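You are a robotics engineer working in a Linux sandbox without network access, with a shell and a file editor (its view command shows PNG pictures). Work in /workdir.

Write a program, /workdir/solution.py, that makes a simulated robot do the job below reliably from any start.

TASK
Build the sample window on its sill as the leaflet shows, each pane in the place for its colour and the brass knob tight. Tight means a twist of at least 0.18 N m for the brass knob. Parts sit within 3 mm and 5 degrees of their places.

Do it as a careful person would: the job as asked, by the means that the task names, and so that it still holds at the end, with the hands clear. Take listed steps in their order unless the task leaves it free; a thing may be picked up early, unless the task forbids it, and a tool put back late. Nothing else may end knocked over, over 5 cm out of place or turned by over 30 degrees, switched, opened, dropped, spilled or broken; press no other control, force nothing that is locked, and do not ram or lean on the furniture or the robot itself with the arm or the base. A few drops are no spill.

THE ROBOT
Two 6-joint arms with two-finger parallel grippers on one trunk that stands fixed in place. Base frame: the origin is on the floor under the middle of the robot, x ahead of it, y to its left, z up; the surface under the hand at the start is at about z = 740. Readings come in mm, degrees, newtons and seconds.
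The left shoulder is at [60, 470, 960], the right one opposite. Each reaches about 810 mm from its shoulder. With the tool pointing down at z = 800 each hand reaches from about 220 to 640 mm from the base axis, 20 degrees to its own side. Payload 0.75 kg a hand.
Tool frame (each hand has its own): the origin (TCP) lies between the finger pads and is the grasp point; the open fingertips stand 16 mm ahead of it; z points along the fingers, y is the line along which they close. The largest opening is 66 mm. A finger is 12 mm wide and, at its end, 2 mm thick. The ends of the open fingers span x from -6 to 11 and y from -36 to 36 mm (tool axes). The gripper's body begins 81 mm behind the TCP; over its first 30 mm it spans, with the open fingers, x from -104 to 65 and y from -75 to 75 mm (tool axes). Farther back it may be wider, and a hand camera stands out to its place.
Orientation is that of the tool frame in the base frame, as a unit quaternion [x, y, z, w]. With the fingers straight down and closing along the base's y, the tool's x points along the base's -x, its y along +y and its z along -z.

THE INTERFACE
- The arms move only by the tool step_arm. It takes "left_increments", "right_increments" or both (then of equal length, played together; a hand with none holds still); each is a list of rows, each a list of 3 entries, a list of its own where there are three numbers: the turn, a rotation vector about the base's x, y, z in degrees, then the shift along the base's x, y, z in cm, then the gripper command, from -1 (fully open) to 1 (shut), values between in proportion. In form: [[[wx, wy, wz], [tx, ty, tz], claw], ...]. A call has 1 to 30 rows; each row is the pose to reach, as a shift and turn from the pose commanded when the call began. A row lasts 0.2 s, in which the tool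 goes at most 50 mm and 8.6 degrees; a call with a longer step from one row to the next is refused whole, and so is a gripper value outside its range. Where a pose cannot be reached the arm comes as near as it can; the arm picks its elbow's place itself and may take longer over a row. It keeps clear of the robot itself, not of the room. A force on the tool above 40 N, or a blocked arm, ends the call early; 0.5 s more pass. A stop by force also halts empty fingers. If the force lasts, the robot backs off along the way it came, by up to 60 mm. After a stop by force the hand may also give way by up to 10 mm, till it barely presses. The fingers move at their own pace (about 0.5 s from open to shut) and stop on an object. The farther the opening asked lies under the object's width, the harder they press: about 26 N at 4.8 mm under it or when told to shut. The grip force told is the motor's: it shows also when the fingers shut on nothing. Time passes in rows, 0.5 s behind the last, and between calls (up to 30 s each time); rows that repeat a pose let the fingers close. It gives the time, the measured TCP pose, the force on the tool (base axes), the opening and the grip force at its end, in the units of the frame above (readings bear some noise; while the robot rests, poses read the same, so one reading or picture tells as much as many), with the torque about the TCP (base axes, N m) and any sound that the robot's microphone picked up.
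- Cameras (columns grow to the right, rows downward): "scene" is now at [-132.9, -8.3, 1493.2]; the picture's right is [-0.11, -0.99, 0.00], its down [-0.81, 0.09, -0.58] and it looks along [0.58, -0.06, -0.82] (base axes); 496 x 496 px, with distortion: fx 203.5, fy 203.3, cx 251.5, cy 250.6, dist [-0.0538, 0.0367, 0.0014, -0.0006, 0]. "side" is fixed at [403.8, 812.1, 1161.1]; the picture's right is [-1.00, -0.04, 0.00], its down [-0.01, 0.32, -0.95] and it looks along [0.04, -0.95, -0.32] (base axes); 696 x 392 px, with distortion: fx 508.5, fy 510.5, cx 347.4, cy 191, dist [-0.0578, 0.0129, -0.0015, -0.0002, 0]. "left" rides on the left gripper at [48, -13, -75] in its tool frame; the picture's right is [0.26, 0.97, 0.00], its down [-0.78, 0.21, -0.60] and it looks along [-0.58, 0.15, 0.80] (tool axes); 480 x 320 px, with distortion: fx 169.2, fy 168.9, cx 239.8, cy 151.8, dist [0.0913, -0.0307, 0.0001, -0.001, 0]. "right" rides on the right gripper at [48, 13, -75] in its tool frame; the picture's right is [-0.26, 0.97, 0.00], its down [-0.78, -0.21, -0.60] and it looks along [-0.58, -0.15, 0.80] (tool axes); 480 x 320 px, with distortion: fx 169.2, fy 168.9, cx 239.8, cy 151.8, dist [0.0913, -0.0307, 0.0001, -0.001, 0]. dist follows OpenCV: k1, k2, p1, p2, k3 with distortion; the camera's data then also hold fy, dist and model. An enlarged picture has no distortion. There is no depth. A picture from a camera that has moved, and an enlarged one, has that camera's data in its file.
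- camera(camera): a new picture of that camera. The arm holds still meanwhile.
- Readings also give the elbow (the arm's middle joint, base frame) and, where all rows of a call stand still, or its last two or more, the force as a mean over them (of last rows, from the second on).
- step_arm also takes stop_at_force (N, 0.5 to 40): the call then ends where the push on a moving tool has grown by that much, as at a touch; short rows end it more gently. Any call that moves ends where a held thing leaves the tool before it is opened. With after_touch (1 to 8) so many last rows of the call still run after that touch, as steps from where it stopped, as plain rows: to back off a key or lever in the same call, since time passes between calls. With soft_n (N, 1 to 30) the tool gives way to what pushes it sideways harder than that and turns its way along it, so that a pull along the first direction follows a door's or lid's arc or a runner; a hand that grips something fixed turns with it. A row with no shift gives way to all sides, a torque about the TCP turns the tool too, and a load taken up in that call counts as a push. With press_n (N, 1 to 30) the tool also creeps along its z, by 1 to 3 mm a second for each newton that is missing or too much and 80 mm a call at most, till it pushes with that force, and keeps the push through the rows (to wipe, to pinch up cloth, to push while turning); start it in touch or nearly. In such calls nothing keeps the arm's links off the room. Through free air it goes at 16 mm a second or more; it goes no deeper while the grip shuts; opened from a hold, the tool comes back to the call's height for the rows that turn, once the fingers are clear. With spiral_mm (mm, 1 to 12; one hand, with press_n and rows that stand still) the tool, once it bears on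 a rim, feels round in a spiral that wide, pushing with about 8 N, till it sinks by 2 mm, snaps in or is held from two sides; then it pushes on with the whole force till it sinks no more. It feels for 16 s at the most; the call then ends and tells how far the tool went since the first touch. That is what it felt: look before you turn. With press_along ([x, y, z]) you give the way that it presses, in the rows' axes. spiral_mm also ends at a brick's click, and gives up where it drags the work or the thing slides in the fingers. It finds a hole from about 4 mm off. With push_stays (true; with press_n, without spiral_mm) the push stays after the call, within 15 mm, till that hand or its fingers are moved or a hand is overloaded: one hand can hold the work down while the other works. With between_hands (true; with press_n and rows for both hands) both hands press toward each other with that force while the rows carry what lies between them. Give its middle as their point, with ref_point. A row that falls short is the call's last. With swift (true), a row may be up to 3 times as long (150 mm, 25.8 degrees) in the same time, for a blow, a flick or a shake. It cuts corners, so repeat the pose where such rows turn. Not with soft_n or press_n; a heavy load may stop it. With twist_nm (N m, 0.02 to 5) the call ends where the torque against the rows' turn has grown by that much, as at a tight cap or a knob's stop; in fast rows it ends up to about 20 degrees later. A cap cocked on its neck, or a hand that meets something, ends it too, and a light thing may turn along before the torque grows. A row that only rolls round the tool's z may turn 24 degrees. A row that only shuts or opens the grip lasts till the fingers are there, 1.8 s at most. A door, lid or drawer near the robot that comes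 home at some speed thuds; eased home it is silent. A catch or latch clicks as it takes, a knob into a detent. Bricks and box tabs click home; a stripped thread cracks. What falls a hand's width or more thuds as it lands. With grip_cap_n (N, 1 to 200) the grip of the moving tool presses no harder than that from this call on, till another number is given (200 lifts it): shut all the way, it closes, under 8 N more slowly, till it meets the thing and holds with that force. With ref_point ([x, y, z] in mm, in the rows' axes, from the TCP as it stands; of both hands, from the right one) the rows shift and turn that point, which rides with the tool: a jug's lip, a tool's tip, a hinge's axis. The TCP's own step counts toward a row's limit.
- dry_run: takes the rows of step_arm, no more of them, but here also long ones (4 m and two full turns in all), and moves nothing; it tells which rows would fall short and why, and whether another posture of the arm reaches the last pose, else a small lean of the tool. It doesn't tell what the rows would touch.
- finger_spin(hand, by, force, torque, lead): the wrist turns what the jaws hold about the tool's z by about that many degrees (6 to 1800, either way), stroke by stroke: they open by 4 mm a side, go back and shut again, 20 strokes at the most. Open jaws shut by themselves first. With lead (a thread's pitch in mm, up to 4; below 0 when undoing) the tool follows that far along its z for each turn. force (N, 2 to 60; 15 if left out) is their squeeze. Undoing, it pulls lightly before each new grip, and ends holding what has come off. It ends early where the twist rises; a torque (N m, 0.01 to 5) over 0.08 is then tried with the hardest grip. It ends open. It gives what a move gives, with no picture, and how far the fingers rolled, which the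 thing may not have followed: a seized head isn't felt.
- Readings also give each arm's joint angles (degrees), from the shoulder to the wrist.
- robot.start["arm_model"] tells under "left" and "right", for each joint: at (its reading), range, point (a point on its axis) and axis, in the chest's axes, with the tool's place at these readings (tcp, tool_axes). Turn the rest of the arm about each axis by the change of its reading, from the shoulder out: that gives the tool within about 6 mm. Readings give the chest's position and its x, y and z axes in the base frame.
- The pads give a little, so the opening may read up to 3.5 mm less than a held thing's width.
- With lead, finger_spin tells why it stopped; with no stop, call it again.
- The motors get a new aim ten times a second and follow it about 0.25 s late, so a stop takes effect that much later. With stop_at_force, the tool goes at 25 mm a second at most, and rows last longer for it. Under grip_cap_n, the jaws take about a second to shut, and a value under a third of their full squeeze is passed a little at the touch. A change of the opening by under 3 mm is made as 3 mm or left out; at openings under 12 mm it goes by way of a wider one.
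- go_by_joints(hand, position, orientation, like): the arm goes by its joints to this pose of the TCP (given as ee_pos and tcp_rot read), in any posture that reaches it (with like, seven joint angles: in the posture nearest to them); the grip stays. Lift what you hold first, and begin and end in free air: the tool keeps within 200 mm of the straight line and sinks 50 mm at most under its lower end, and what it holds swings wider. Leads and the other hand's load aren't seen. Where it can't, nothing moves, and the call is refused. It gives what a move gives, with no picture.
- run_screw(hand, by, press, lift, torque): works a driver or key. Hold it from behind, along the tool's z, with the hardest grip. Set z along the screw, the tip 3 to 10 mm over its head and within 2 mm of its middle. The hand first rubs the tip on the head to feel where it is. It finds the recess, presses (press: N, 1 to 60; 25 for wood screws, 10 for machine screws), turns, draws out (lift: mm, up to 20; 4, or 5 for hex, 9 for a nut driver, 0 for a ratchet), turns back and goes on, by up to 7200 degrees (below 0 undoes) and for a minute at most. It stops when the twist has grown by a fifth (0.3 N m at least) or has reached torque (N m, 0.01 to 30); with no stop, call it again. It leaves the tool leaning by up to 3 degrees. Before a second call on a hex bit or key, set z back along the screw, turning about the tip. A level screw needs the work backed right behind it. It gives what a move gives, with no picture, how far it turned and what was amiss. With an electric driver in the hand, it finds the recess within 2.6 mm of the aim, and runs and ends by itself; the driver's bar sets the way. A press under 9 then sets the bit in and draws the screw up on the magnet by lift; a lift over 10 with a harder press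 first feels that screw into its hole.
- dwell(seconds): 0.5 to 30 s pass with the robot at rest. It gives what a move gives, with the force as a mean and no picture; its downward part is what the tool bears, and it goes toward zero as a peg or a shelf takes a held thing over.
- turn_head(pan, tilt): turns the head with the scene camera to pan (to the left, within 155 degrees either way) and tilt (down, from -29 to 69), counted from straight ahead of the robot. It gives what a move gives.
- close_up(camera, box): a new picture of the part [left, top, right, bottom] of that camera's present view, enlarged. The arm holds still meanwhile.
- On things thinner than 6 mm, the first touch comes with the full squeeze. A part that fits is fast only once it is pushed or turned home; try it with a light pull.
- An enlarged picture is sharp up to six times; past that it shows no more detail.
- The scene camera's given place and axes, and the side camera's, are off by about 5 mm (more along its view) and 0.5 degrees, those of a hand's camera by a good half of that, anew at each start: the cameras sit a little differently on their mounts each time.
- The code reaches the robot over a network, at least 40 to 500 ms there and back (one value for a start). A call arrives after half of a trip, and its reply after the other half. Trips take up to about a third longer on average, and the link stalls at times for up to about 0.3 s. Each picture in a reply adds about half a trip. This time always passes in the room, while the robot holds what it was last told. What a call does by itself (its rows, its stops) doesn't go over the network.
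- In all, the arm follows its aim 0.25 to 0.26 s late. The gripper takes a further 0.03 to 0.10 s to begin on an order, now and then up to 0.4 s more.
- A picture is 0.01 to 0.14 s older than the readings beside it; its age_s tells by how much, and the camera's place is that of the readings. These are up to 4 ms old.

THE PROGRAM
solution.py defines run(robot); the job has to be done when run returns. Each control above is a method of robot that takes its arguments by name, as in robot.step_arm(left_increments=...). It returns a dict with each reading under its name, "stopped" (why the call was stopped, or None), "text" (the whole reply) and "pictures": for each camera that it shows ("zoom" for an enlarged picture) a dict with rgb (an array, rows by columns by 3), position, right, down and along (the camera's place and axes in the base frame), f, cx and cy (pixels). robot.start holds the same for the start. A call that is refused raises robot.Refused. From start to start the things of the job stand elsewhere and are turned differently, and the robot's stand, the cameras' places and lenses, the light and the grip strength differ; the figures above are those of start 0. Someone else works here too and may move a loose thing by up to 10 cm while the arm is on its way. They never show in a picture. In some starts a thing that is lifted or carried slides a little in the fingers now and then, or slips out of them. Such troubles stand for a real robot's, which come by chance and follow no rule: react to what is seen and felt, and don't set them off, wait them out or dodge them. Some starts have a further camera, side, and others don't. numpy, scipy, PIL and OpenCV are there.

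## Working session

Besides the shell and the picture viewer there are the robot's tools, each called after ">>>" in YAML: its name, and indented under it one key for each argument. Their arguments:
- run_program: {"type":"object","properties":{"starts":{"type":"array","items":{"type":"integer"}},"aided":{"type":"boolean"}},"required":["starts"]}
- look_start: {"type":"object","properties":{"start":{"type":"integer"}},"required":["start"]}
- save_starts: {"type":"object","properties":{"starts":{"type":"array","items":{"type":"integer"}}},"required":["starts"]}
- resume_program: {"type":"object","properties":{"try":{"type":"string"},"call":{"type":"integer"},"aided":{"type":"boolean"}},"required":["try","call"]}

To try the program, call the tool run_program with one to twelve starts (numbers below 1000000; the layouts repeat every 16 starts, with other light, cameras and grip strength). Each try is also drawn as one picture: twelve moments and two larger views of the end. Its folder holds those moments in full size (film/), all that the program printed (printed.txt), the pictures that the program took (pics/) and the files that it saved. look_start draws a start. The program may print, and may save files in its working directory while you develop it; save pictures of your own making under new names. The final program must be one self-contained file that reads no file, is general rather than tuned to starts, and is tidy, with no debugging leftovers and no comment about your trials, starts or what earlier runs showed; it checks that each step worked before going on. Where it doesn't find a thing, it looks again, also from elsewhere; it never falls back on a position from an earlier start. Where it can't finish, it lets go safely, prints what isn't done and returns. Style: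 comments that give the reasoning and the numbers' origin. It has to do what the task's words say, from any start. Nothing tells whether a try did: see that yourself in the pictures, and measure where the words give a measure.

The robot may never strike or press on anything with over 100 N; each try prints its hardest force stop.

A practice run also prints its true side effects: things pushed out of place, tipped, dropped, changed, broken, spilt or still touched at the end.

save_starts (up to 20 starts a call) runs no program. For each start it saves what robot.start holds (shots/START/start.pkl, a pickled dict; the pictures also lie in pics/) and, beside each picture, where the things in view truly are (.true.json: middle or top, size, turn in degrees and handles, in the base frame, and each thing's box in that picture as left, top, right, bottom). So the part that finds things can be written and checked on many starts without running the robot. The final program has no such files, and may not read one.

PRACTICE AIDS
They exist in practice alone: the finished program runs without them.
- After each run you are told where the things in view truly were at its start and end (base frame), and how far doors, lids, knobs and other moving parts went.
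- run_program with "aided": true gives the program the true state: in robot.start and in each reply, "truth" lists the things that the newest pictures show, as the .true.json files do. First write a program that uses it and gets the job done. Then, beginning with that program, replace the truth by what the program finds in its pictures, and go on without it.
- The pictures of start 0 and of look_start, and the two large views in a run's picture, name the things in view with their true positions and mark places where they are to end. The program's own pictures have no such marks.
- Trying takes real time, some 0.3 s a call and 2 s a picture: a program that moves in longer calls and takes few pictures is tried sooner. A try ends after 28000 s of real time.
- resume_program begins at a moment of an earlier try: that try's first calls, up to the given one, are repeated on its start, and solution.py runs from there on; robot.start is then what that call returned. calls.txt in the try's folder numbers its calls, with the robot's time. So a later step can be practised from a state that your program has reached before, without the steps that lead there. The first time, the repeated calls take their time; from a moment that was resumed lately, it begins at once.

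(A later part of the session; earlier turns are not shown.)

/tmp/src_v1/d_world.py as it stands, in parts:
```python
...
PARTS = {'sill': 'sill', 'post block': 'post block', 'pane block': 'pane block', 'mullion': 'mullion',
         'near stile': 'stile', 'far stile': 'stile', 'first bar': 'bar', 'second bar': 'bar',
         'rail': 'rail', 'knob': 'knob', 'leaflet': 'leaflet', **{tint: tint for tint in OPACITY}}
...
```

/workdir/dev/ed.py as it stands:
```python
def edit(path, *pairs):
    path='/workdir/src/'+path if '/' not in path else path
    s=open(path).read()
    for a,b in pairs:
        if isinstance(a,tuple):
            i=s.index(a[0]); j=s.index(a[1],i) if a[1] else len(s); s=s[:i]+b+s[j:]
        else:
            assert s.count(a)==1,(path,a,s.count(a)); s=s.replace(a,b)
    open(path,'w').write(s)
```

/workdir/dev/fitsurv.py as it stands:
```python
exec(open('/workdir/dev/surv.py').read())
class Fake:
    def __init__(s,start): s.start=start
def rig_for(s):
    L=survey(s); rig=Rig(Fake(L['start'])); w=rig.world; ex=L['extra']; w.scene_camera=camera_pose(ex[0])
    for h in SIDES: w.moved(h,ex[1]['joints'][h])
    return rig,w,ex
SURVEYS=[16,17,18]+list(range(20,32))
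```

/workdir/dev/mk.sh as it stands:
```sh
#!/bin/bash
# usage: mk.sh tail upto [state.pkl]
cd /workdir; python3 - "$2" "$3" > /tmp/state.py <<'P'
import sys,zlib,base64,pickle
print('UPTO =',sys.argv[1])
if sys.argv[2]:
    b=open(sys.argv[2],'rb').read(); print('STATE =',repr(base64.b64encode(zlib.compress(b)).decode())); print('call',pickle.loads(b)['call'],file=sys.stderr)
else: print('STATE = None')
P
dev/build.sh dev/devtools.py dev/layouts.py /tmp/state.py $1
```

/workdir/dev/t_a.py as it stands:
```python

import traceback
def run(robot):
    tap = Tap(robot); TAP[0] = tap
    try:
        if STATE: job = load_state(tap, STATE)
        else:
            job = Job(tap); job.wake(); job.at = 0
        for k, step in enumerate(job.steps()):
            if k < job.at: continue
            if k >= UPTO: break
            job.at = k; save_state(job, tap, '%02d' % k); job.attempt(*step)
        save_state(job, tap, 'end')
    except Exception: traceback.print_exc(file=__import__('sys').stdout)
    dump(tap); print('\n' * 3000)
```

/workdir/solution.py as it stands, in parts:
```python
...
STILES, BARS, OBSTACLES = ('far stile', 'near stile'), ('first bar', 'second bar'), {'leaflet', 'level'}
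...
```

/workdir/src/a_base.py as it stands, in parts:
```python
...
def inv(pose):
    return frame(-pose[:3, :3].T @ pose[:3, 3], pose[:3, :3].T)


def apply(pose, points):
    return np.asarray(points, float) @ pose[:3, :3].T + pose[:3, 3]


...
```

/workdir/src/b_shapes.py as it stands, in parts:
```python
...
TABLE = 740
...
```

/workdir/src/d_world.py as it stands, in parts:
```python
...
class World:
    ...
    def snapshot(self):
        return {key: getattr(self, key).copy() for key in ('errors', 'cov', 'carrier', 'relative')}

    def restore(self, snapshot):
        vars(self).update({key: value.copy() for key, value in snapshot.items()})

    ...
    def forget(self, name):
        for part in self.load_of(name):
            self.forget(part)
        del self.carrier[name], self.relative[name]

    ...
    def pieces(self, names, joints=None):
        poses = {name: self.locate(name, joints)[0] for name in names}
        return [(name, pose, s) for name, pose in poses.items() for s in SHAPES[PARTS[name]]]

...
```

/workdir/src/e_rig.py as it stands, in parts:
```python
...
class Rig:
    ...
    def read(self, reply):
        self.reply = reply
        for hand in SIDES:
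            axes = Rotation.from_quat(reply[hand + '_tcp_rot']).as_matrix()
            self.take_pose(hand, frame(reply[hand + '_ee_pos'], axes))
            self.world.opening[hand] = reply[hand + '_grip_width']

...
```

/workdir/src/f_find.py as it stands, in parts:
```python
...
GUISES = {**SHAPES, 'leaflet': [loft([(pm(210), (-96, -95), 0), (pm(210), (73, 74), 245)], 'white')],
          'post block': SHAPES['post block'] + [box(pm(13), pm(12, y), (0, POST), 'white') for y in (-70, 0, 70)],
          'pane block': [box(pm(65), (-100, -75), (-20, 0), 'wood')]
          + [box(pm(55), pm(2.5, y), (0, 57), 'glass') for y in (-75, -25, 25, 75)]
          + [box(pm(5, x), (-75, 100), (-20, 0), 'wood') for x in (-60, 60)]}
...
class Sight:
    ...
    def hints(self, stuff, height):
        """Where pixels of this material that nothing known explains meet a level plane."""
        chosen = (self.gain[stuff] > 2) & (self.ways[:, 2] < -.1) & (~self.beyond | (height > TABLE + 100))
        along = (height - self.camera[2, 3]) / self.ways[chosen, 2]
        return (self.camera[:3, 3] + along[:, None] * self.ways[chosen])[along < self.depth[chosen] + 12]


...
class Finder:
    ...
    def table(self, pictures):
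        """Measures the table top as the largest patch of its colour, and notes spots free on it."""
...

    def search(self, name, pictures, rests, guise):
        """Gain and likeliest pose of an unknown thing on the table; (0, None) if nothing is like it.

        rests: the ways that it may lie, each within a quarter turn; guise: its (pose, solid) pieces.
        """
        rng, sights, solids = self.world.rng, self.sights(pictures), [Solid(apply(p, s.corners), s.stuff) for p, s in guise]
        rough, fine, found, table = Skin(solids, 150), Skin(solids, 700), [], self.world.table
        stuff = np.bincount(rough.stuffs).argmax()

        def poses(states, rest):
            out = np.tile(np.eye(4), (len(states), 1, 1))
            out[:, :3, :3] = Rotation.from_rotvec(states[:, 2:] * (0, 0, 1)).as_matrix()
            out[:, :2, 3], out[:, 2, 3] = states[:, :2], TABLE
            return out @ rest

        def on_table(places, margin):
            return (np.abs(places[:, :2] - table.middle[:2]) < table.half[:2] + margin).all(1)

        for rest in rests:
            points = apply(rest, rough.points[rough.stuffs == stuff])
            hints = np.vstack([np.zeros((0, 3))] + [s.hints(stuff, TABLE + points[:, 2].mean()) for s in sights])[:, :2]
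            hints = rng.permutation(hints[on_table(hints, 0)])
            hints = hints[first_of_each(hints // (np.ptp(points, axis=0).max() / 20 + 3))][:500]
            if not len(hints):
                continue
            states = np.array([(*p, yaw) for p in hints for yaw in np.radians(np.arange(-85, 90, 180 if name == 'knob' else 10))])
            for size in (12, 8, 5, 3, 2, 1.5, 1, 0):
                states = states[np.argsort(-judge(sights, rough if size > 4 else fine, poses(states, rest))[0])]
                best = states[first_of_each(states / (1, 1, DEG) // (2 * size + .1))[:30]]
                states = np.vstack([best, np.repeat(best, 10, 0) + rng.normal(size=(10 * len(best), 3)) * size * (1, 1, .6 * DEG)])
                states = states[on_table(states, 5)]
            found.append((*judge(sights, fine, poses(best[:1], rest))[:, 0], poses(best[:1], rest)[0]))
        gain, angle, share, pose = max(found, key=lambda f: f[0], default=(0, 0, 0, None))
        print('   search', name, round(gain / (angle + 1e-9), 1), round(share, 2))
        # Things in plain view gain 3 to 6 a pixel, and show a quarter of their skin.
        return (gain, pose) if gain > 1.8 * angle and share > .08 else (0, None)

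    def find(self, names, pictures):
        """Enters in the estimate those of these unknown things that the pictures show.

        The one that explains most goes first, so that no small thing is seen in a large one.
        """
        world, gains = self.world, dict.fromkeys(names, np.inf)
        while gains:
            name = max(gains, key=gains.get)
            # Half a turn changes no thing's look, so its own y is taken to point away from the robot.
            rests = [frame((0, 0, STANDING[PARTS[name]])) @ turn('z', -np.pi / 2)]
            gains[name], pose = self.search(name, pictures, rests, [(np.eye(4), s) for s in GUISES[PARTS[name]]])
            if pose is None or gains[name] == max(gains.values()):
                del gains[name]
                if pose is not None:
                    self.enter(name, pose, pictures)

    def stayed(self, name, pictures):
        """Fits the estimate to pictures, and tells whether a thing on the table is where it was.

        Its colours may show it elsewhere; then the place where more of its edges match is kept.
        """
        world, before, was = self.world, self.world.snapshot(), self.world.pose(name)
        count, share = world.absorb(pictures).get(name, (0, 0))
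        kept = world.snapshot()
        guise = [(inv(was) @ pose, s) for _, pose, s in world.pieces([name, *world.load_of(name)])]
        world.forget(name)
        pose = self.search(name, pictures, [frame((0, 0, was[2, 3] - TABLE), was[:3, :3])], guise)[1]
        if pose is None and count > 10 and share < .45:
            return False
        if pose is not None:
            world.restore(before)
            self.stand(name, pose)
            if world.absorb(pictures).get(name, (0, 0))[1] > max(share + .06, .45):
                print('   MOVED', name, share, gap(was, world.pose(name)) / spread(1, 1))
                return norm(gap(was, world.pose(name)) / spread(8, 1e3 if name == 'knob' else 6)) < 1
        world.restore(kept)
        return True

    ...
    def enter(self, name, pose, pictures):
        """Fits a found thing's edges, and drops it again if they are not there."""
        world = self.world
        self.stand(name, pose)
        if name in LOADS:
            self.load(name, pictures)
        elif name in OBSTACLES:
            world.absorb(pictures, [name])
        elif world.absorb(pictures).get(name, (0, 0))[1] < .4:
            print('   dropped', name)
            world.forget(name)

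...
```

View /tmp/a.png

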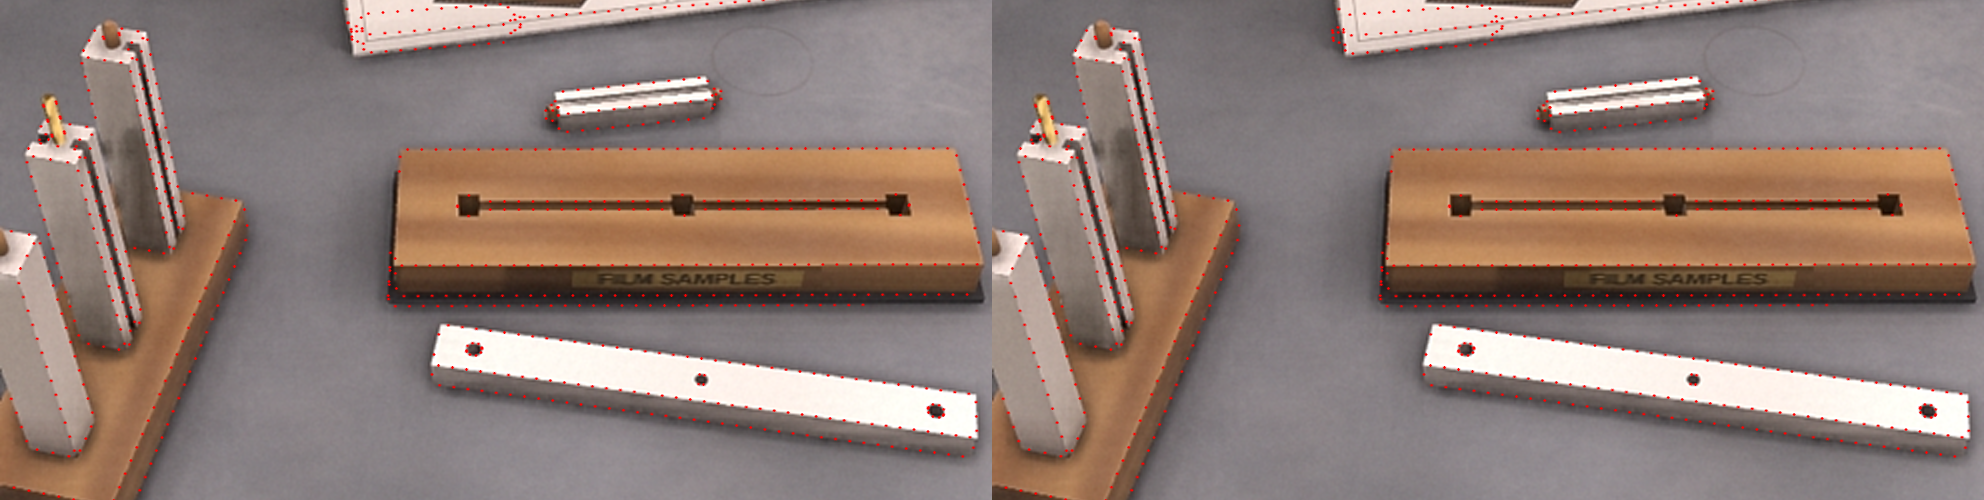

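```bash
cd /workdir && python3 - <<'E'
exec(open('dev/ed.py').read())
edit('f_find.py',
("def search(self, name, pictures, rests, guise):","def search(self, name, pictures, rests, guise, ghosts=()):"),
("its (pose, solid) pieces.\n","its (pose, solid) pieces;\n        ghosts: poses at which it only seemed to be.\n"),
(("        def on_table(","        for rest in rests"),'''        # The leaflet's white margin would pass for a bar, so the obstacles' feet are shunned as well.
        shunned = [(pose, s.half[:2] + 20) for _, pose, s in self.world.pieces(OBSTACLES & set(self.world.carrier))]
        shunned += [(pose, 40) for pose in ghosts]

        def allowed(states):
            places = np.c_[states[:, :2], np.full(len(states), TABLE)]
            good = (np.abs(places - table.middle)[:, :2] < table.half[:2] + 5).all(1)
            for pose, half in shunned:
                good &= (np.abs(apply(inv(pose), places)[:, :2]) > half).any(1)
            return states[good]

'''),
("rng.permutation(hints[on_table(hints, 0)])","rng.permutation(allowed(hints))"),
("states = states[on_table(states, 5)]","states = allowed(states)"),
("world, gains = self.world, dict.fromkeys(names, np.inf)","gains, ghosts = dict.fromkeys(names, np.inf), {name: [] for name in names}"),
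("for s in GUISES[PARTS[name]]])\n","for s in GUISES[PARTS[name]]], ghosts[name])\n"),
("""                del gains[name]
                if pose is not None:
                    self.enter(name, pose, pictures)
""","""                ghosts[name].append(pose)
                if pose is None or self.enter(name, pose, pictures) or len(ghosts[name]) > 2:
                    del gains[name]
"""),
('''and drops it again if they are not there."""
        world = self.world
''','''or, if they are not there, drops it again and gives False."""
        world, before = self.world, self.world.snapshot()
'''),
("""            world.forget(name)

    def load""","""            world.restore(before)
        return name in world.carrier

    def load"""))
E
(OMP_NUM_THREADS=1 python3 dev/findtest.py 16 17 18 20 21 22 23 2>&1 | cut -c1-250 &  OMP_NUM_THREADS=1 python3 dev/findtest.py 24 25 26 27 28 29 30 31 > /tmp/o2 2>&1; wait); cut -c1-250 /tmp/o2; dev/mk.sh dev/t_a.py 99
```

```text
16 23s [-235 -650  495  660] leafl 3.6 level 3.2 sill  5.9 post  3.0 pane  4.2 rail  4.7 first 4.1 secon 4.0 knob  4.7 ['[ 4.62 -0.4 ]', '[-2.17  2.03]']  
17 24s [-245 -630  455  640] leafl 3.9 level 3.1 sill  6.1 post  3.3 pane  4.3 rail  4.9 first 3.4 secon 3.9 knob  5.3 ['[11.1  -0.75]', '[-1.99  1.84]']  
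18 22s [-245 -650  465  640] leafl 3.5 level 3.0 sill  6.1 post  3.7 pane  4.4 rail  5.0 first 4.3 secon 4.3 knob  3.9 ['[5.14 0.  ]', '[-1.17  0.  ]']  
20 22s [-195 -630  465  650] leafl 4.1 level 3.3 sill  5.8 post  3.6 pane  4.4 rail  5.2 first 4.9 secon 4.2 knob  4.8 ['[-1.16  1.45]', '[ 3.79 -0.32]']  
21 23s [-265 -640  435  630] leafl 3.7 level 3.1 sill  5.9 post  3.3 pane  4.0 rail  4.8 first 3.3 secon 3.7 knob  5.2 ['[20.37 -0.85]', '[-2.23  0.  ]']  
22 23s [-195 -640  465  640] leafl 4.0 level 3.2 sill  5.8 post  3.6 pane  4.4 rail  5.3 first 3.8 secon 4.3 knob  4.7 ['[ 4.99 -0.37]', '[-0.9   1.68]']  
23 22s [-245 -660  495  640] leafl 3.7 level 3.2 sill  6.3 post  3.5 pane  4.3 rail  4.9 first 3.6 secon 4.1 knob  4.6 ['[ 2.77 -0.7 ]', '[-0.76  3.15]']  
24 23s [-255 -650  485  640] leafl 3.5 level 3.1 sill  6.2 post  3.4 pane  4.0 rail  4.2 first 3.3 secon 3.2 knob  4.2 ['[12.14 -0.8 ]', '[-1.15  0.  ]']  
25 23s [-245 -650  495  650] leafl 3.5 level 3.1 sill  6.2 post  3.5 pane  4.2 rail  4.4 first 2.7 secon 3.5 knob  4.3 ['[12.22 -0.75]', '[-2.29  0.  ]', ' first bar']  
  OFF first bar [-121.53   83.87   -0.02   -0.05   -0.09    2.55] (np.int64(53), np.float64(0.48210649500482183))
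26 23s [-195 -640  465  640] leafl 3.8 level 3.0 sill  5.9 post  3.1 pane  4.3 rail  5.0 first 4.0 secon 3.7 knob  4.8 ['[ 1.23 -0.4 ]', '[-1.05  1.83]']  
27 24s [-255 -630  455  650] leafl 4.0 level 3.4 sill  5.9 post  4.0 pane  4.2 rail  4.2 first 3.7 secon 3.9 knob  4.3 ['[-1.19  0.  ]', '[5.67 0.  ]']  
28 25s [-265 -630  475  670] leafl 3.4 level 3.3 sill  6.0 post  3.8 pane  4.2 rail  4.2 first 3.5 secon 4.0 knob  4.9 ['[6.31 0.  ]', '[-1.12  0.  ]']  
29 23s [-195 -650  485  640] leafl 3.9 level 3.2 sill  6.1 post  3.7 pane  4.6 rail  5.0 first 2.8 secon 4.0 knob  4.8 ['[ 6.27 -0.1 ]', '[-1.17  1.16]']  
30 23s [-195 -630  475  640] leafl 3.8 level 3.3 sill  5.9 post  3.3 pane  4.2 rail  4.9 first 3.8 secon 3.8 knob  4.9 ['[-1.22  1.52]', '[ 5.17 -0.42]']  
31 23s [-255 -640  485  650] leafl 4.1 level 3.3 sill  6.1 post  3.5 pane  4.2 rail  4.8 first 4.0 secon 3.6 knob  5.1 ['[ 0.47 -0.36]', '[-1.27  1.49]']  
2074 solution.py
```

```bash
cd /workdir && python3 -c "
import cv2,numpy as np
a=[cv2.imread('/tmp/find%d.png'%s)[:260,496-150:992+150] for s in (25,24,29,16)]
cv2.imwrite('/tmp/a.png',np.vstack([np.hstack(a[:2]),np.hstack(a[2:])]))"
```

```text
(no output)
```

View /tmp/a.png

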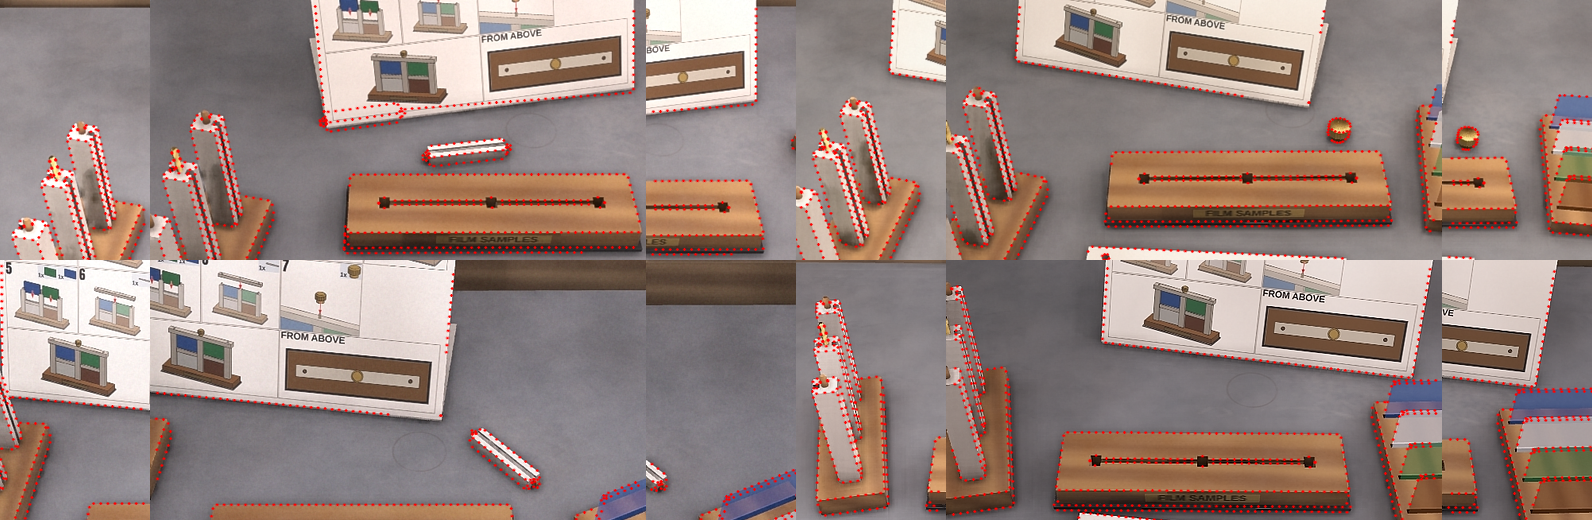

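```bash
cd /workdir && python3 - <<'E'
exec(open('dev/ed.py').read())
edit('f_find.py',("s.half[:2] + 20)","s.half[:2] + 35)"),(".get(name, (0, 0))[1] < .4:",".get(name, (0, 0))[1] < (.4 if name == 'knob' else .55):"))
E
OMP_NUM_THREADS=1 python3 dev/findtest.py 25 29 2>&1 | cut -c1-250; dev/mk.sh dev/t_a.py 99
```

```text
25 24s [-245 -650  495  650] leafl 3.5 level 3.1 sill  6.2 post  3.6 pane  4.2 rail  4.5 first 3.2 secon 3.5 knob  4.3 ['[12.22 -0.75]', '[-2.29  0.  ]', ' first bar', ' first bar', ' first bar'] MISSING {'first bar'}
29 25s [-195 -650  485  640] leafl 3.9 level 3.2 sill  6.1 post  3.6 pane  4.6 rail  5.0 first 2.9 secon 4.0 knob  4.8 ['[ 6.63 -0.1 ]', '[-1.17  1.16]', ' second bar']  
2074 solution.py
```

>>> run_program:
  starts: [36,37,38,39,40,41,42,43]
  aided: true

```text
start 36: the program ran to its end; ended at 724 s after 485 calls; force stops 0; side effects: win stile l is still touched; picture: runs/027_start36/film.png
truly, at the start (base frame, mm): window stile middle [496.0, 308.0, 837.0], turned -82.0 degrees; window mullion middle [427.0, 298.0, 845.0], turned -82.0 degrees; window stile middle [358.0, 289.0, 837.0], turned 98.0 degrees; frosted pane middle [441.0, -285.0, 781.0], turned -89.0 degrees; bronze pane middle [341.0, -287.0, 781.0], turned -89.0 degrees; tinted pane middle [491.0, -285.0, 781.0], turned -89.0 degrees; solar pane middle [391.0, -286.0, 781.0], turned -89.0 degrees; glazing bar middle [315.0, 415.0, 748.0], turned -7.0 degrees; glazing bar middle [362.0, -162.0, 748.0], turned 180.0 degrees; head rail middle [300.0, 27.0, 749.0], turned -93.0 degrees; brass knob middle [538.0, 20.0, 752.0], turned 44.0 degrees; pane block middle [416.0, -286.0, 750.0], turned -89.0 degrees; window sill middle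 [425.0, 40.0, 755.0], turned -90.0 degrees; post block middle [427.0, 298.0, 754.0], turned -82.0 degrees; leaflet middle [712.0, -64.0, 873.0], turned -78.0 degrees; spirit level middle [640.0, -530.0, 766.0], turned -2.0 degrees
truly, at the end (base frame, mm): window stile middle [303.0, -63.0, 1010.0], turned -17.0 degrees; window mullion middle [425.0, 40.0, 847.0], turned -90.0 degrees; window stile middle [425.0, 164.0, 839.0], turned -90.0 degrees; frosted pane middle [441.0, -285.0, 781.0], turned -89.0 degrees; bronze pane middle [341.0, -287.0, 781.0], turned -89.0 degrees; tinted pane middle [491.0, -285.0, 781.0], turned -89.0 degrees; solar pane middle [391.0, -286.0, 781.0], turned -89.0 degrees; glazing bar middle [315.0, 415.0, 748.0], turned -7.0 degrees; glazing bar middle [362.0, -162.0, 748.0], turned 180.0 degrees; head rail middle [300.0, 27.0, 749.0], turned -93.0 degrees; brass knob middle [275.0, 270.0, 752.0], turned 156.0 degrees; window sill middle [425.0, 40.0, 755.0], turned -90.0 degrees; pane block middle [416.0, -286.0, 750.0], turned -89.0 degrees; post block middle [428.0, 293.0, 754.0], turned -85.0 degrees; leaflet middle [712.0, -64.0, 873.0], turned -78.0 degrees

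start 37: the program ran to its end; ended at 1511 s after 984 calls; force stops 0; side effects: none; picture: runs/027_start37/film.png
truly, at the start (base frame, mm): window stile middle [633.0, 176.0, 837.0], turned -108.0 degrees; window mullion middle [567.0, 198.0, 845.0], turned -108.0 degrees; window stile middle [500.0, 221.0, 837.0], turned 72.0 degrees; frosted pane middle [564.0, -423.0, 781.0], turned -123.0 degrees; bronze pane middle [481.0, -368.0, 781.0], turned -123.0 degrees; tinted pane middle [606.0, -450.0, 781.0], turned -123.0 degrees; solar pane middle [523.0, -395.0, 781.0], turned -123.0 degrees; glazing bar middle [386.0, 156.0, 748.0], turned -84.0 degrees; glazing bar middle [346.0, -315.0, 748.0], turned 36.0 degrees; head rail middle [420.0, -93.0, 749.0], turned -85.0 degrees; brass knob middle [359.0, -22.0, 752.0], turned 170.0 degrees; pane block middle [543.0, -409.0, 750.0], turned -123.0 degrees; window sill middle [525.0, -60.0, 755.0], turned -90.0 degrees
truly, at the end (base frame, mm): window stile middle [525.0, 64.0, 840.0], turned -90.0 degrees; window mullion middle [525.0, -60.0, 848.0], turned -92.0 degrees; window stile middle [525.0, -184.0, 839.0], turned 90.0 degrees; frosted pane middle [525.0, 2.0, 802.0], turned -90.0 degrees; bronze pane middle [525.0, -122.0, 802.0], turned -90.0 degrees; tinted pane middle [525.0, 2.0, 884.0], turned -89.0 degrees; solar pane middle [525.0, -122.0, 884.0], turned -90.0 degrees; glazing bar middle [525.0, 2.0, 843.0], turned 90.0 degrees; glazing bar middle [525.0, -122.0, 843.0], turned -90.0 degrees; head rail middle [525.0, -60.0, 926.0], turned -90.0 degrees; brass knob middle [525.0, -60.0, 947.0], turned 78.0 degrees; pane block middle [543.0, -409.0, 750.0], turned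 -123.0 degrees

start 38: the program ran to its end; ended at 1708 s after 925 calls; force stops 1, the hardest at 40 N; side effects: none; picture: runs/027_start38/film.png
truly, at the start (base frame, mm): window stile middle [462.0, 373.0, 837.0], turned -72.0 degrees; window mullion middle [395.0, 352.0, 845.0], turned -72.0 degrees; window stile middle [329.0, 331.0, 837.0], turned 108.0 degrees; frosted pane middle [399.0, -254.0, 781.0], turned -90.0 degrees; bronze pane middle [299.0, -254.0, 781.0], turned -90.0 degrees; tinted pane middle [449.0, -254.0, 781.0], turned -90.0 degrees; solar pane middle [349.0, -254.0, 781.0], turned -90.0 degrees; glazing bar middle [229.0, 68.0, 748.0], turned 78.0 degrees; glazing bar middle [322.0, -133.0, 748.0], turned 23.0 degrees; head rail middle [311.0, 98.0, 749.0], turned -94.0 degrees; brass knob middle [551.0, 77.0, 752.0], turned 95.0 degrees; pane block middle [374.0, -254.0, 750.0], turned -90.0 degrees; post block middle [395.0, 352.0, 754.0], turned -72.0 degrees; window sill middle [425.0, 90.0, 755.0], turned -90.0 degrees; leaflet middle [722.0, 168.0, 873.0], turned -102.0 degrees
truly, at the end (base frame, mm): window stile middle [425.0, -34.0, 839.0], turned 89.0 degrees; window mullion middle [425.0, 90.0, 848.0], turned 88.0 degrees; window stile middle [426.0, 214.0, 839.0], turned -90.0 degrees; frosted pane middle [425.0, 152.0, 802.0], turned -90.0 degrees; bronze pane middle [425.0, 28.0, 802.0], turned 90.0 degrees; tinted pane middle [426.0, 152.0, 884.0], turned -90.0 degrees; solar pane middle [424.0, 28.0, 884.0], turned 90.0 degrees; glazing bar middle [425.0, 152.0, 843.0], turned 90.0 degrees; glazing bar middle [425.0, 28.0, 843.0], turned -90.0 degrees; head rail middle [425.0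, 90.0, 926.0], turned -90.0 degrees; brass knob middle [425.0, 90.0, 947.0], turned -156.0 degrees; post block middle [395.0, 352.0, 754.0], turned -72.0 degrees; pane block middle [374.0, -254.0, 750.0], turned -90.0 degrees

start 39: the program ran to its end; ended at 1727 s after 1091 calls; force stops 1, the hardest at 40 N; side effects: win knob on the floor; picture: runs/027_start39/film.png
truly, at the start (base frame, mm): window stile middle [569.0, 196.0, 837.0], turned -73.0 degrees; window mullion middle [503.0, 176.0, 845.0], turned -73.0 degrees; window stile middle [436.0, 155.0, 837.0], turned 107.0 degrees; frosted pane middle [570.0, -405.0, 781.0], turned -72.0 degrees; bronze pane middle [475.0, -436.0, 781.0], turned -72.0 degrees; tinted pane middle [617.0, -389.0, 781.0], turned -72.0 degrees; solar pane middle [522.0, -420.0, 781.0], turned -72.0 degrees; glazing bar middle [282.0, -97.0, 748.0], turned -77.0 degrees; glazing bar middle [582.0, -158.0, 748.0], turned -100.0 degrees; head rail middle [361.0, -74.0, 749.0], turned 92.0 degrees; brass knob middle [573.0, 4.0, 752.0], turned -34.0 degrees; window sill middle [475.0, -110.0, 755.0], turned -90.0 degrees; post block middle [503.0, 176.0, 754.0], turned -73.0 degrees; pane block middle [546.0, -413.0, 750.0], turned -72.0 degrees
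truly, at the end (base frame, mm): window stile middle [475.0, 14.0, 839.0], turned -90.0 degrees; window mullion middle [475.0, -110.0, 847.0], turned -90.0 degrees; window stile middle [475.0, -234.0, 839.0], turned 90.0 degrees; frosted pane middle [475.0, -48.0, 802.0], turned 90.0 degrees; bronze pane middle [475.0, -173.0, 802.0], turned 90.0 degrees; tinted pane middle [475.0, -47.0, 884.0], turned 90.0 degrees; solar pane middle [475.0, -172.0, 884.0], turned -90.0 degrees; glazing bar middle [475.0, -48.0, 843.0], turned 90.0 degrees; glazing bar middle [475.0, -172.0, 843.0], turned -90.0 degrees; head rail middle [475.0, -110.0, 926.0], turned 90.0 degrees; brass knob middle [-341.0, 234.0, 14.0], turned -119.0 degrees; window sill middle [475.0, -110.0, 755.0], turned -90.0 degrees; post block middle [502.0, 176.0, 754.0], turned -72.0 degrees; leaflet middle [784.0, -194.0, 873.0], turned -91.0 degrees; pane block middle [545.0, -413.0, 750.0], turned -72.0 degrees

start 40: the program ran to its end; ended at 1009 s after 793 calls; force stops 0; side effects: win tinted is still touched; picture: runs/027_start40/film.png
truly, at the start (base frame, mm): window stile middle [555.0, 230.0, 837.0], turned -104.0 degrees; window mullion middle [487.0, 247.0, 845.0], turned -104.0 degrees; window stile middle [419.0, 264.0, 837.0], turned 76.0 degrees; frosted pane middle [634.0, -348.0, 781.0], turned -97.0 degrees; bronze pane middle [534.0, -336.0, 781.0], turned -97.0 degrees; tinted pane middle [683.0, -354.0, 781.0], turned -97.0 degrees; solar pane middle [584.0, -342.0, 781.0], turned -97.0 degrees; glazing bar middle [401.0, 106.0, 748.0], turned 87.0 degrees; glazing bar middle [380.0, -116.0, 748.0], turned -102.0 degrees; head rail middle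 [457.0, -20.0, 749.0], turned -94.0 degrees; brass knob middle [677.0, -184.0, 752.0], turned 49.0 degrees; post block middle [487.0, 247.0, 754.0], turned -104.0 degrees; window sill middle [575.0, -60.0, 755.0], turned -90.0 degrees; pane block middle [609.0, -345.0, 750.0], turned -97.0 degrees
truly, at the end (base frame, mm): window stile middle [575.0, 64.0, 839.0], turned -90.0 degrees; window mullion middle [575.0, -60.0, 847.0], turned 90.0 degrees; window stile middle [575.0, -184.0, 839.0], turned 90.0 degrees; frosted pane middle [575.0, 2.0, 802.0], turned -90.0 degrees; bronze pane middle [575.0, -122.0, 802.0], turned -90.0 degrees; tinted pane middle [361.0, 421.0, 1074.0], turned -42.0 degrees; solar pane middle [576.0, -123.0, 884.0], turned -90.0 degrees; glazing bar middle [575.0, -122.0, 843.0], turned 90.0 degrees; glazing bar middle [575.0, 2.0, 843.0], turned -90.0 degrees; head rail middle [457.0, -20.0, 749.0], turned -94.0 degrees; brass knob middle [354.0, -17.0, 752.0], turned 26.0 degrees; post block middle [487.0, 247.0, 754.0], turned -104.0 degrees; pane block middle [589.0, -343.0, 750.0], turned -97.0 degrees

start 41: the program ran to its end; ended at 1771 s after 1130 calls; force stops 0; side effects: none; picture: runs/027_start41/film.png
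truly, at the start (base frame, mm): window stile middle [505.0, 191.0, 837.0], turned -103.0 degrees; window mullion middle [436.0, 206.0, 845.0], turned -103.0 degrees; window stile middle [368.0, 222.0, 837.0], turned 77.0 degrees; frosted pane middle [623.0, -443.0, 781.0], turned -67.0 degrees; bronze pane middle [531.0, -483.0, 781.0], turned -67.0 degrees; tinted pane middle [669.0, -423.0, 781.0], turned -67.0 degrees; solar pane middle [577.0, -463.0, 781.0], turned -67.0 degrees; glazing bar middle [629.0, -88.0, 748.0], turned 98.0 degrees; glazing bar middle [438.0, -549.0, 748.0], turned -83.0 degrees; head rail middle [410.0, -112.0, 749.0], turned -99.0 degrees; brass knob middle [392.0, -370.0, 752.0], turned 35.0 degrees; pane block middle [600.0, -453.0, 750.0], turned -67.0 degrees; post block middle [436.0, 206.0, 754.0], turned -103.0 degrees
truly, at the end (base frame, mm): window stile middle [525.0, 14.0, 839.0], turned -91.0 degrees; window mullion middle [525.0, -110.0, 848.0], turned -91.0 degrees; window stile middle [525.0, -234.0, 839.0], turned 90.0 degrees; frosted pane middle [525.0, -47.0, 802.0], turned 90.0 degrees; bronze pane middle [525.0, -172.0, 802.0], turned 90.0 degrees; tinted pane middle [525.0, -48.0, 884.0], turned 90.0 degrees; solar pane middle [525.0, -172.0, 884.0], turned 90.0 degrees; glazing bar middle [525.0, -172.0, 843.0], turned 90.0 degrees; glazing bar middle [525.0, -47.0, 843.0], turned 90.0 degrees; head rail middle [525.0, -110.0, 926.0], turned -90.0 degrees; brass knob middle [526.0, -110.0, 947.0], turned -110.0 degrees; post block middle [437.0, 206.0, 754.0], turned -103.0 degrees; pane block middle [600.0, -453.0, 750.0], turned -67.0 degrees

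start 42: the program ran to its end; ended at 1696 s after 1005 calls; force stops 0; side effects: win head is still touched; win knob is still touched; picture: runs/027_start42/film.png
truly, at the start (base frame, mm): window stile middle [392.0, 330.0, 837.0], turned -67.0 degrees; window mullion middle [327.0, 303.0, 845.0], turned -67.0 degrees; window stile middle [263.0, 276.0, 837.0], turned 113.0 degrees; frosted pane middle [443.0, -353.0, 781.0], turned -83.0 degrees; bronze pane middle [344.0, -366.0, 781.0], turned -83.0 degrees; tinted pane middle [493.0, -347.0, 781.0], turned -83.0 degrees; solar pane middle [393.0, -360.0, 781.0], turned -83.0 degrees; glazing bar middle [581.0, 206.0, 748.0], turned -51.0 degrees; glazing bar middle [272.0, -196.0, 748.0], turned -2.0 degrees; head rail middle [302.0, -6.0, 749.0], turned -86.0 degrees; brass knob middle [545.0, -69.0, 752.0], turned -143.0 degrees; window sill middle [425.0, -10.0, 755.0], turned -90.0 degrees; pane block middle [418.0, -356.0, 750.0], turned -83.0 degrees; post block middle [327.0, 303.0, 754.0], turned -67.0 degrees; leaflet middle [720.0, -94.0, 873.0], turned -91.0 degrees
truly, at the end (base frame, mm): window stile middle [439.0, -124.0, 840.0], turned 93.0 degrees; window mullion middle [430.0, 4.0, 855.0], turned -87.0 degrees; window stile middle [424.0, 127.0, 841.0], turned -88.0 degrees; frosted pane middle [429.0, 64.0, 803.0], turned -87.0 degrees; bronze pane middle [436.0, -61.0, 802.0], turned -87.0 degrees; tinted pane middle [425.0, 67.0, 885.0], turned 94.0 degrees; solar pane middle [433.0, -59.0, 884.0], turned -86.0 degrees; glazing bar middle [427.0, 65.0, 844.0], turned -87.0 degrees; glazing bar middle [435.0, -61.0, 843.0], turned -86.0 degrees; head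 rail middle [426.0, 7.0, 934.0], turned -86.0 degrees; brass knob middle [425.0, 8.0, 954.0], turned -99.0 degrees; window sill middle [434.0, 0.0, 755.0], turned -87.0 degrees; leaflet middle [720.0, -94.0, 873.0], turned -91.0 degrees; post block middle [329.0, 304.0, 754.0], turned -67.0 degrees; pane block middle [418.0, -356.0, 750.0], turned -83.0 degrees

start 43: the program ran to its end; ended at 2271 s after 1168 calls; force stops 2, the hardest at 40 N; side effects: none; picture: runs/027_start43/film.png
truly, at the start (base frame, mm): window stile middle [476.0, 401.0, 837.0], turned -93.0 degrees; window mullion middle [406.0, 405.0, 845.0], turned -93.0 degrees; window stile middle [337.0, 408.0, 837.0], turned 87.0 degrees; frosted pane middle [610.0, -188.0, 781.0], turned -80.0 degrees; bronze pane middle [511.0, -206.0, 781.0], turned -80.0 degrees; tinted pane middle [659.0, -180.0, 781.0], turned -80.0 degrees; solar pane middle [560.0, -197.0, 781.0], turned -80.0 degrees; glazing bar middle [314.0, 232.0, 748.0], turned 114.0 degrees; glazing bar middle [400.0, -129.0, 748.0], turned 0.0 degrees; head rail middle [416.0, 110.0, 749.0], turned -98.0 degrees; brass knob middle [636.0, 255.0, 752.0], turned 148.0 degrees; post block middle [406.0, 405.0, 754.0], turned -93.0 degrees; window sill middle [525.0, 90.0, 755.0], turned -90.0 degrees
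truly, at the end (base frame, mm): window stile middle [521.0, 215.0, 839.0], turned -94.0 degrees; window mullion middle [512.0, 92.0, 848.0], turned 85.0 degrees; window stile middle [504.0, -32.0, 839.0], turned 86.0 degrees; frosted pane middle [517.0, 154.0, 802.0], turned -94.0 degrees; bronze pane middle [508.0, 30.0, 802.0], turned -94.0 degrees; tinted pane middle [517.0, 153.0, 884.0], turned -94.0 degrees; solar pane middle [508.0, 29.0, 884.0], turned -94.0 degrees; glazing bar middle [517.0, 154.0, 843.0], turned -94.0 degrees; glazing bar middle [508.0, 30.0, 843.0], turned 86.0 degrees; head rail middle [512.0, 91.0, 926.0], turned -94.0 degrees; brass knob middle [512.0, 92.0, 947.0], turned 78.0 degrees; post block middle [406.0, 405.0, 754.0], turned -93.0 degrees
```

```bash
cd /workdir && ls && wc -l src/*.py dev/*.py && ls runs | tail -20
```

```text
__pycache__
dev
pics
runs
shots
solution.py
src
start0
   141 src/a_base.py
   138 src/b_shapes.py
   183 src/c_edges.py
   196 src/d_world.py
   196 src/e_rig.py
   251 src/f_find.py
   424 src/g_plan.py
   431 src/h_job.py
    47 dev/arm0.py
    12 dev/bench.py
    77 dev/bfit.py
    34 dev/bundle.py
    64 dev/devtools.py
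     9 dev/ed.py
    16 dev/findtest.py
     8 dev/fitsurv.py
    30 dev/geo.py
    23 dev/kin.py
    33 dev/layouts.py
     7 dev/lib.py
     4 dev/looks.py
    18 dev/mkbench.py
    13 dev/mont.py
    46 dev/off.py
    37 dev/plantest.py
     5 dev/surv.py
    15 dev/t_a.py
    24 dev/t_b.py
    35 dev/t_c.py
    21 dev/t_d.py
    37 dev/t_k.py
    36 dev/t_k2.py
    45 dev/t_k3.py
    38 dev/t_k4.py
    18 dev/t_survey.py
    24 dev/tr.py
   146 dev/vis0.py
    34 dev/x0.py
  2916 total
018_start0
019_start0
020_start0
021_start0
022_start0
023_start0
024_start0
025_start32
025_start33
025_start34
025_start35
026_start34
027_start36
027_start37
027_start38
027_start39
027_start40
027_start41
027_start42
027_start43
```

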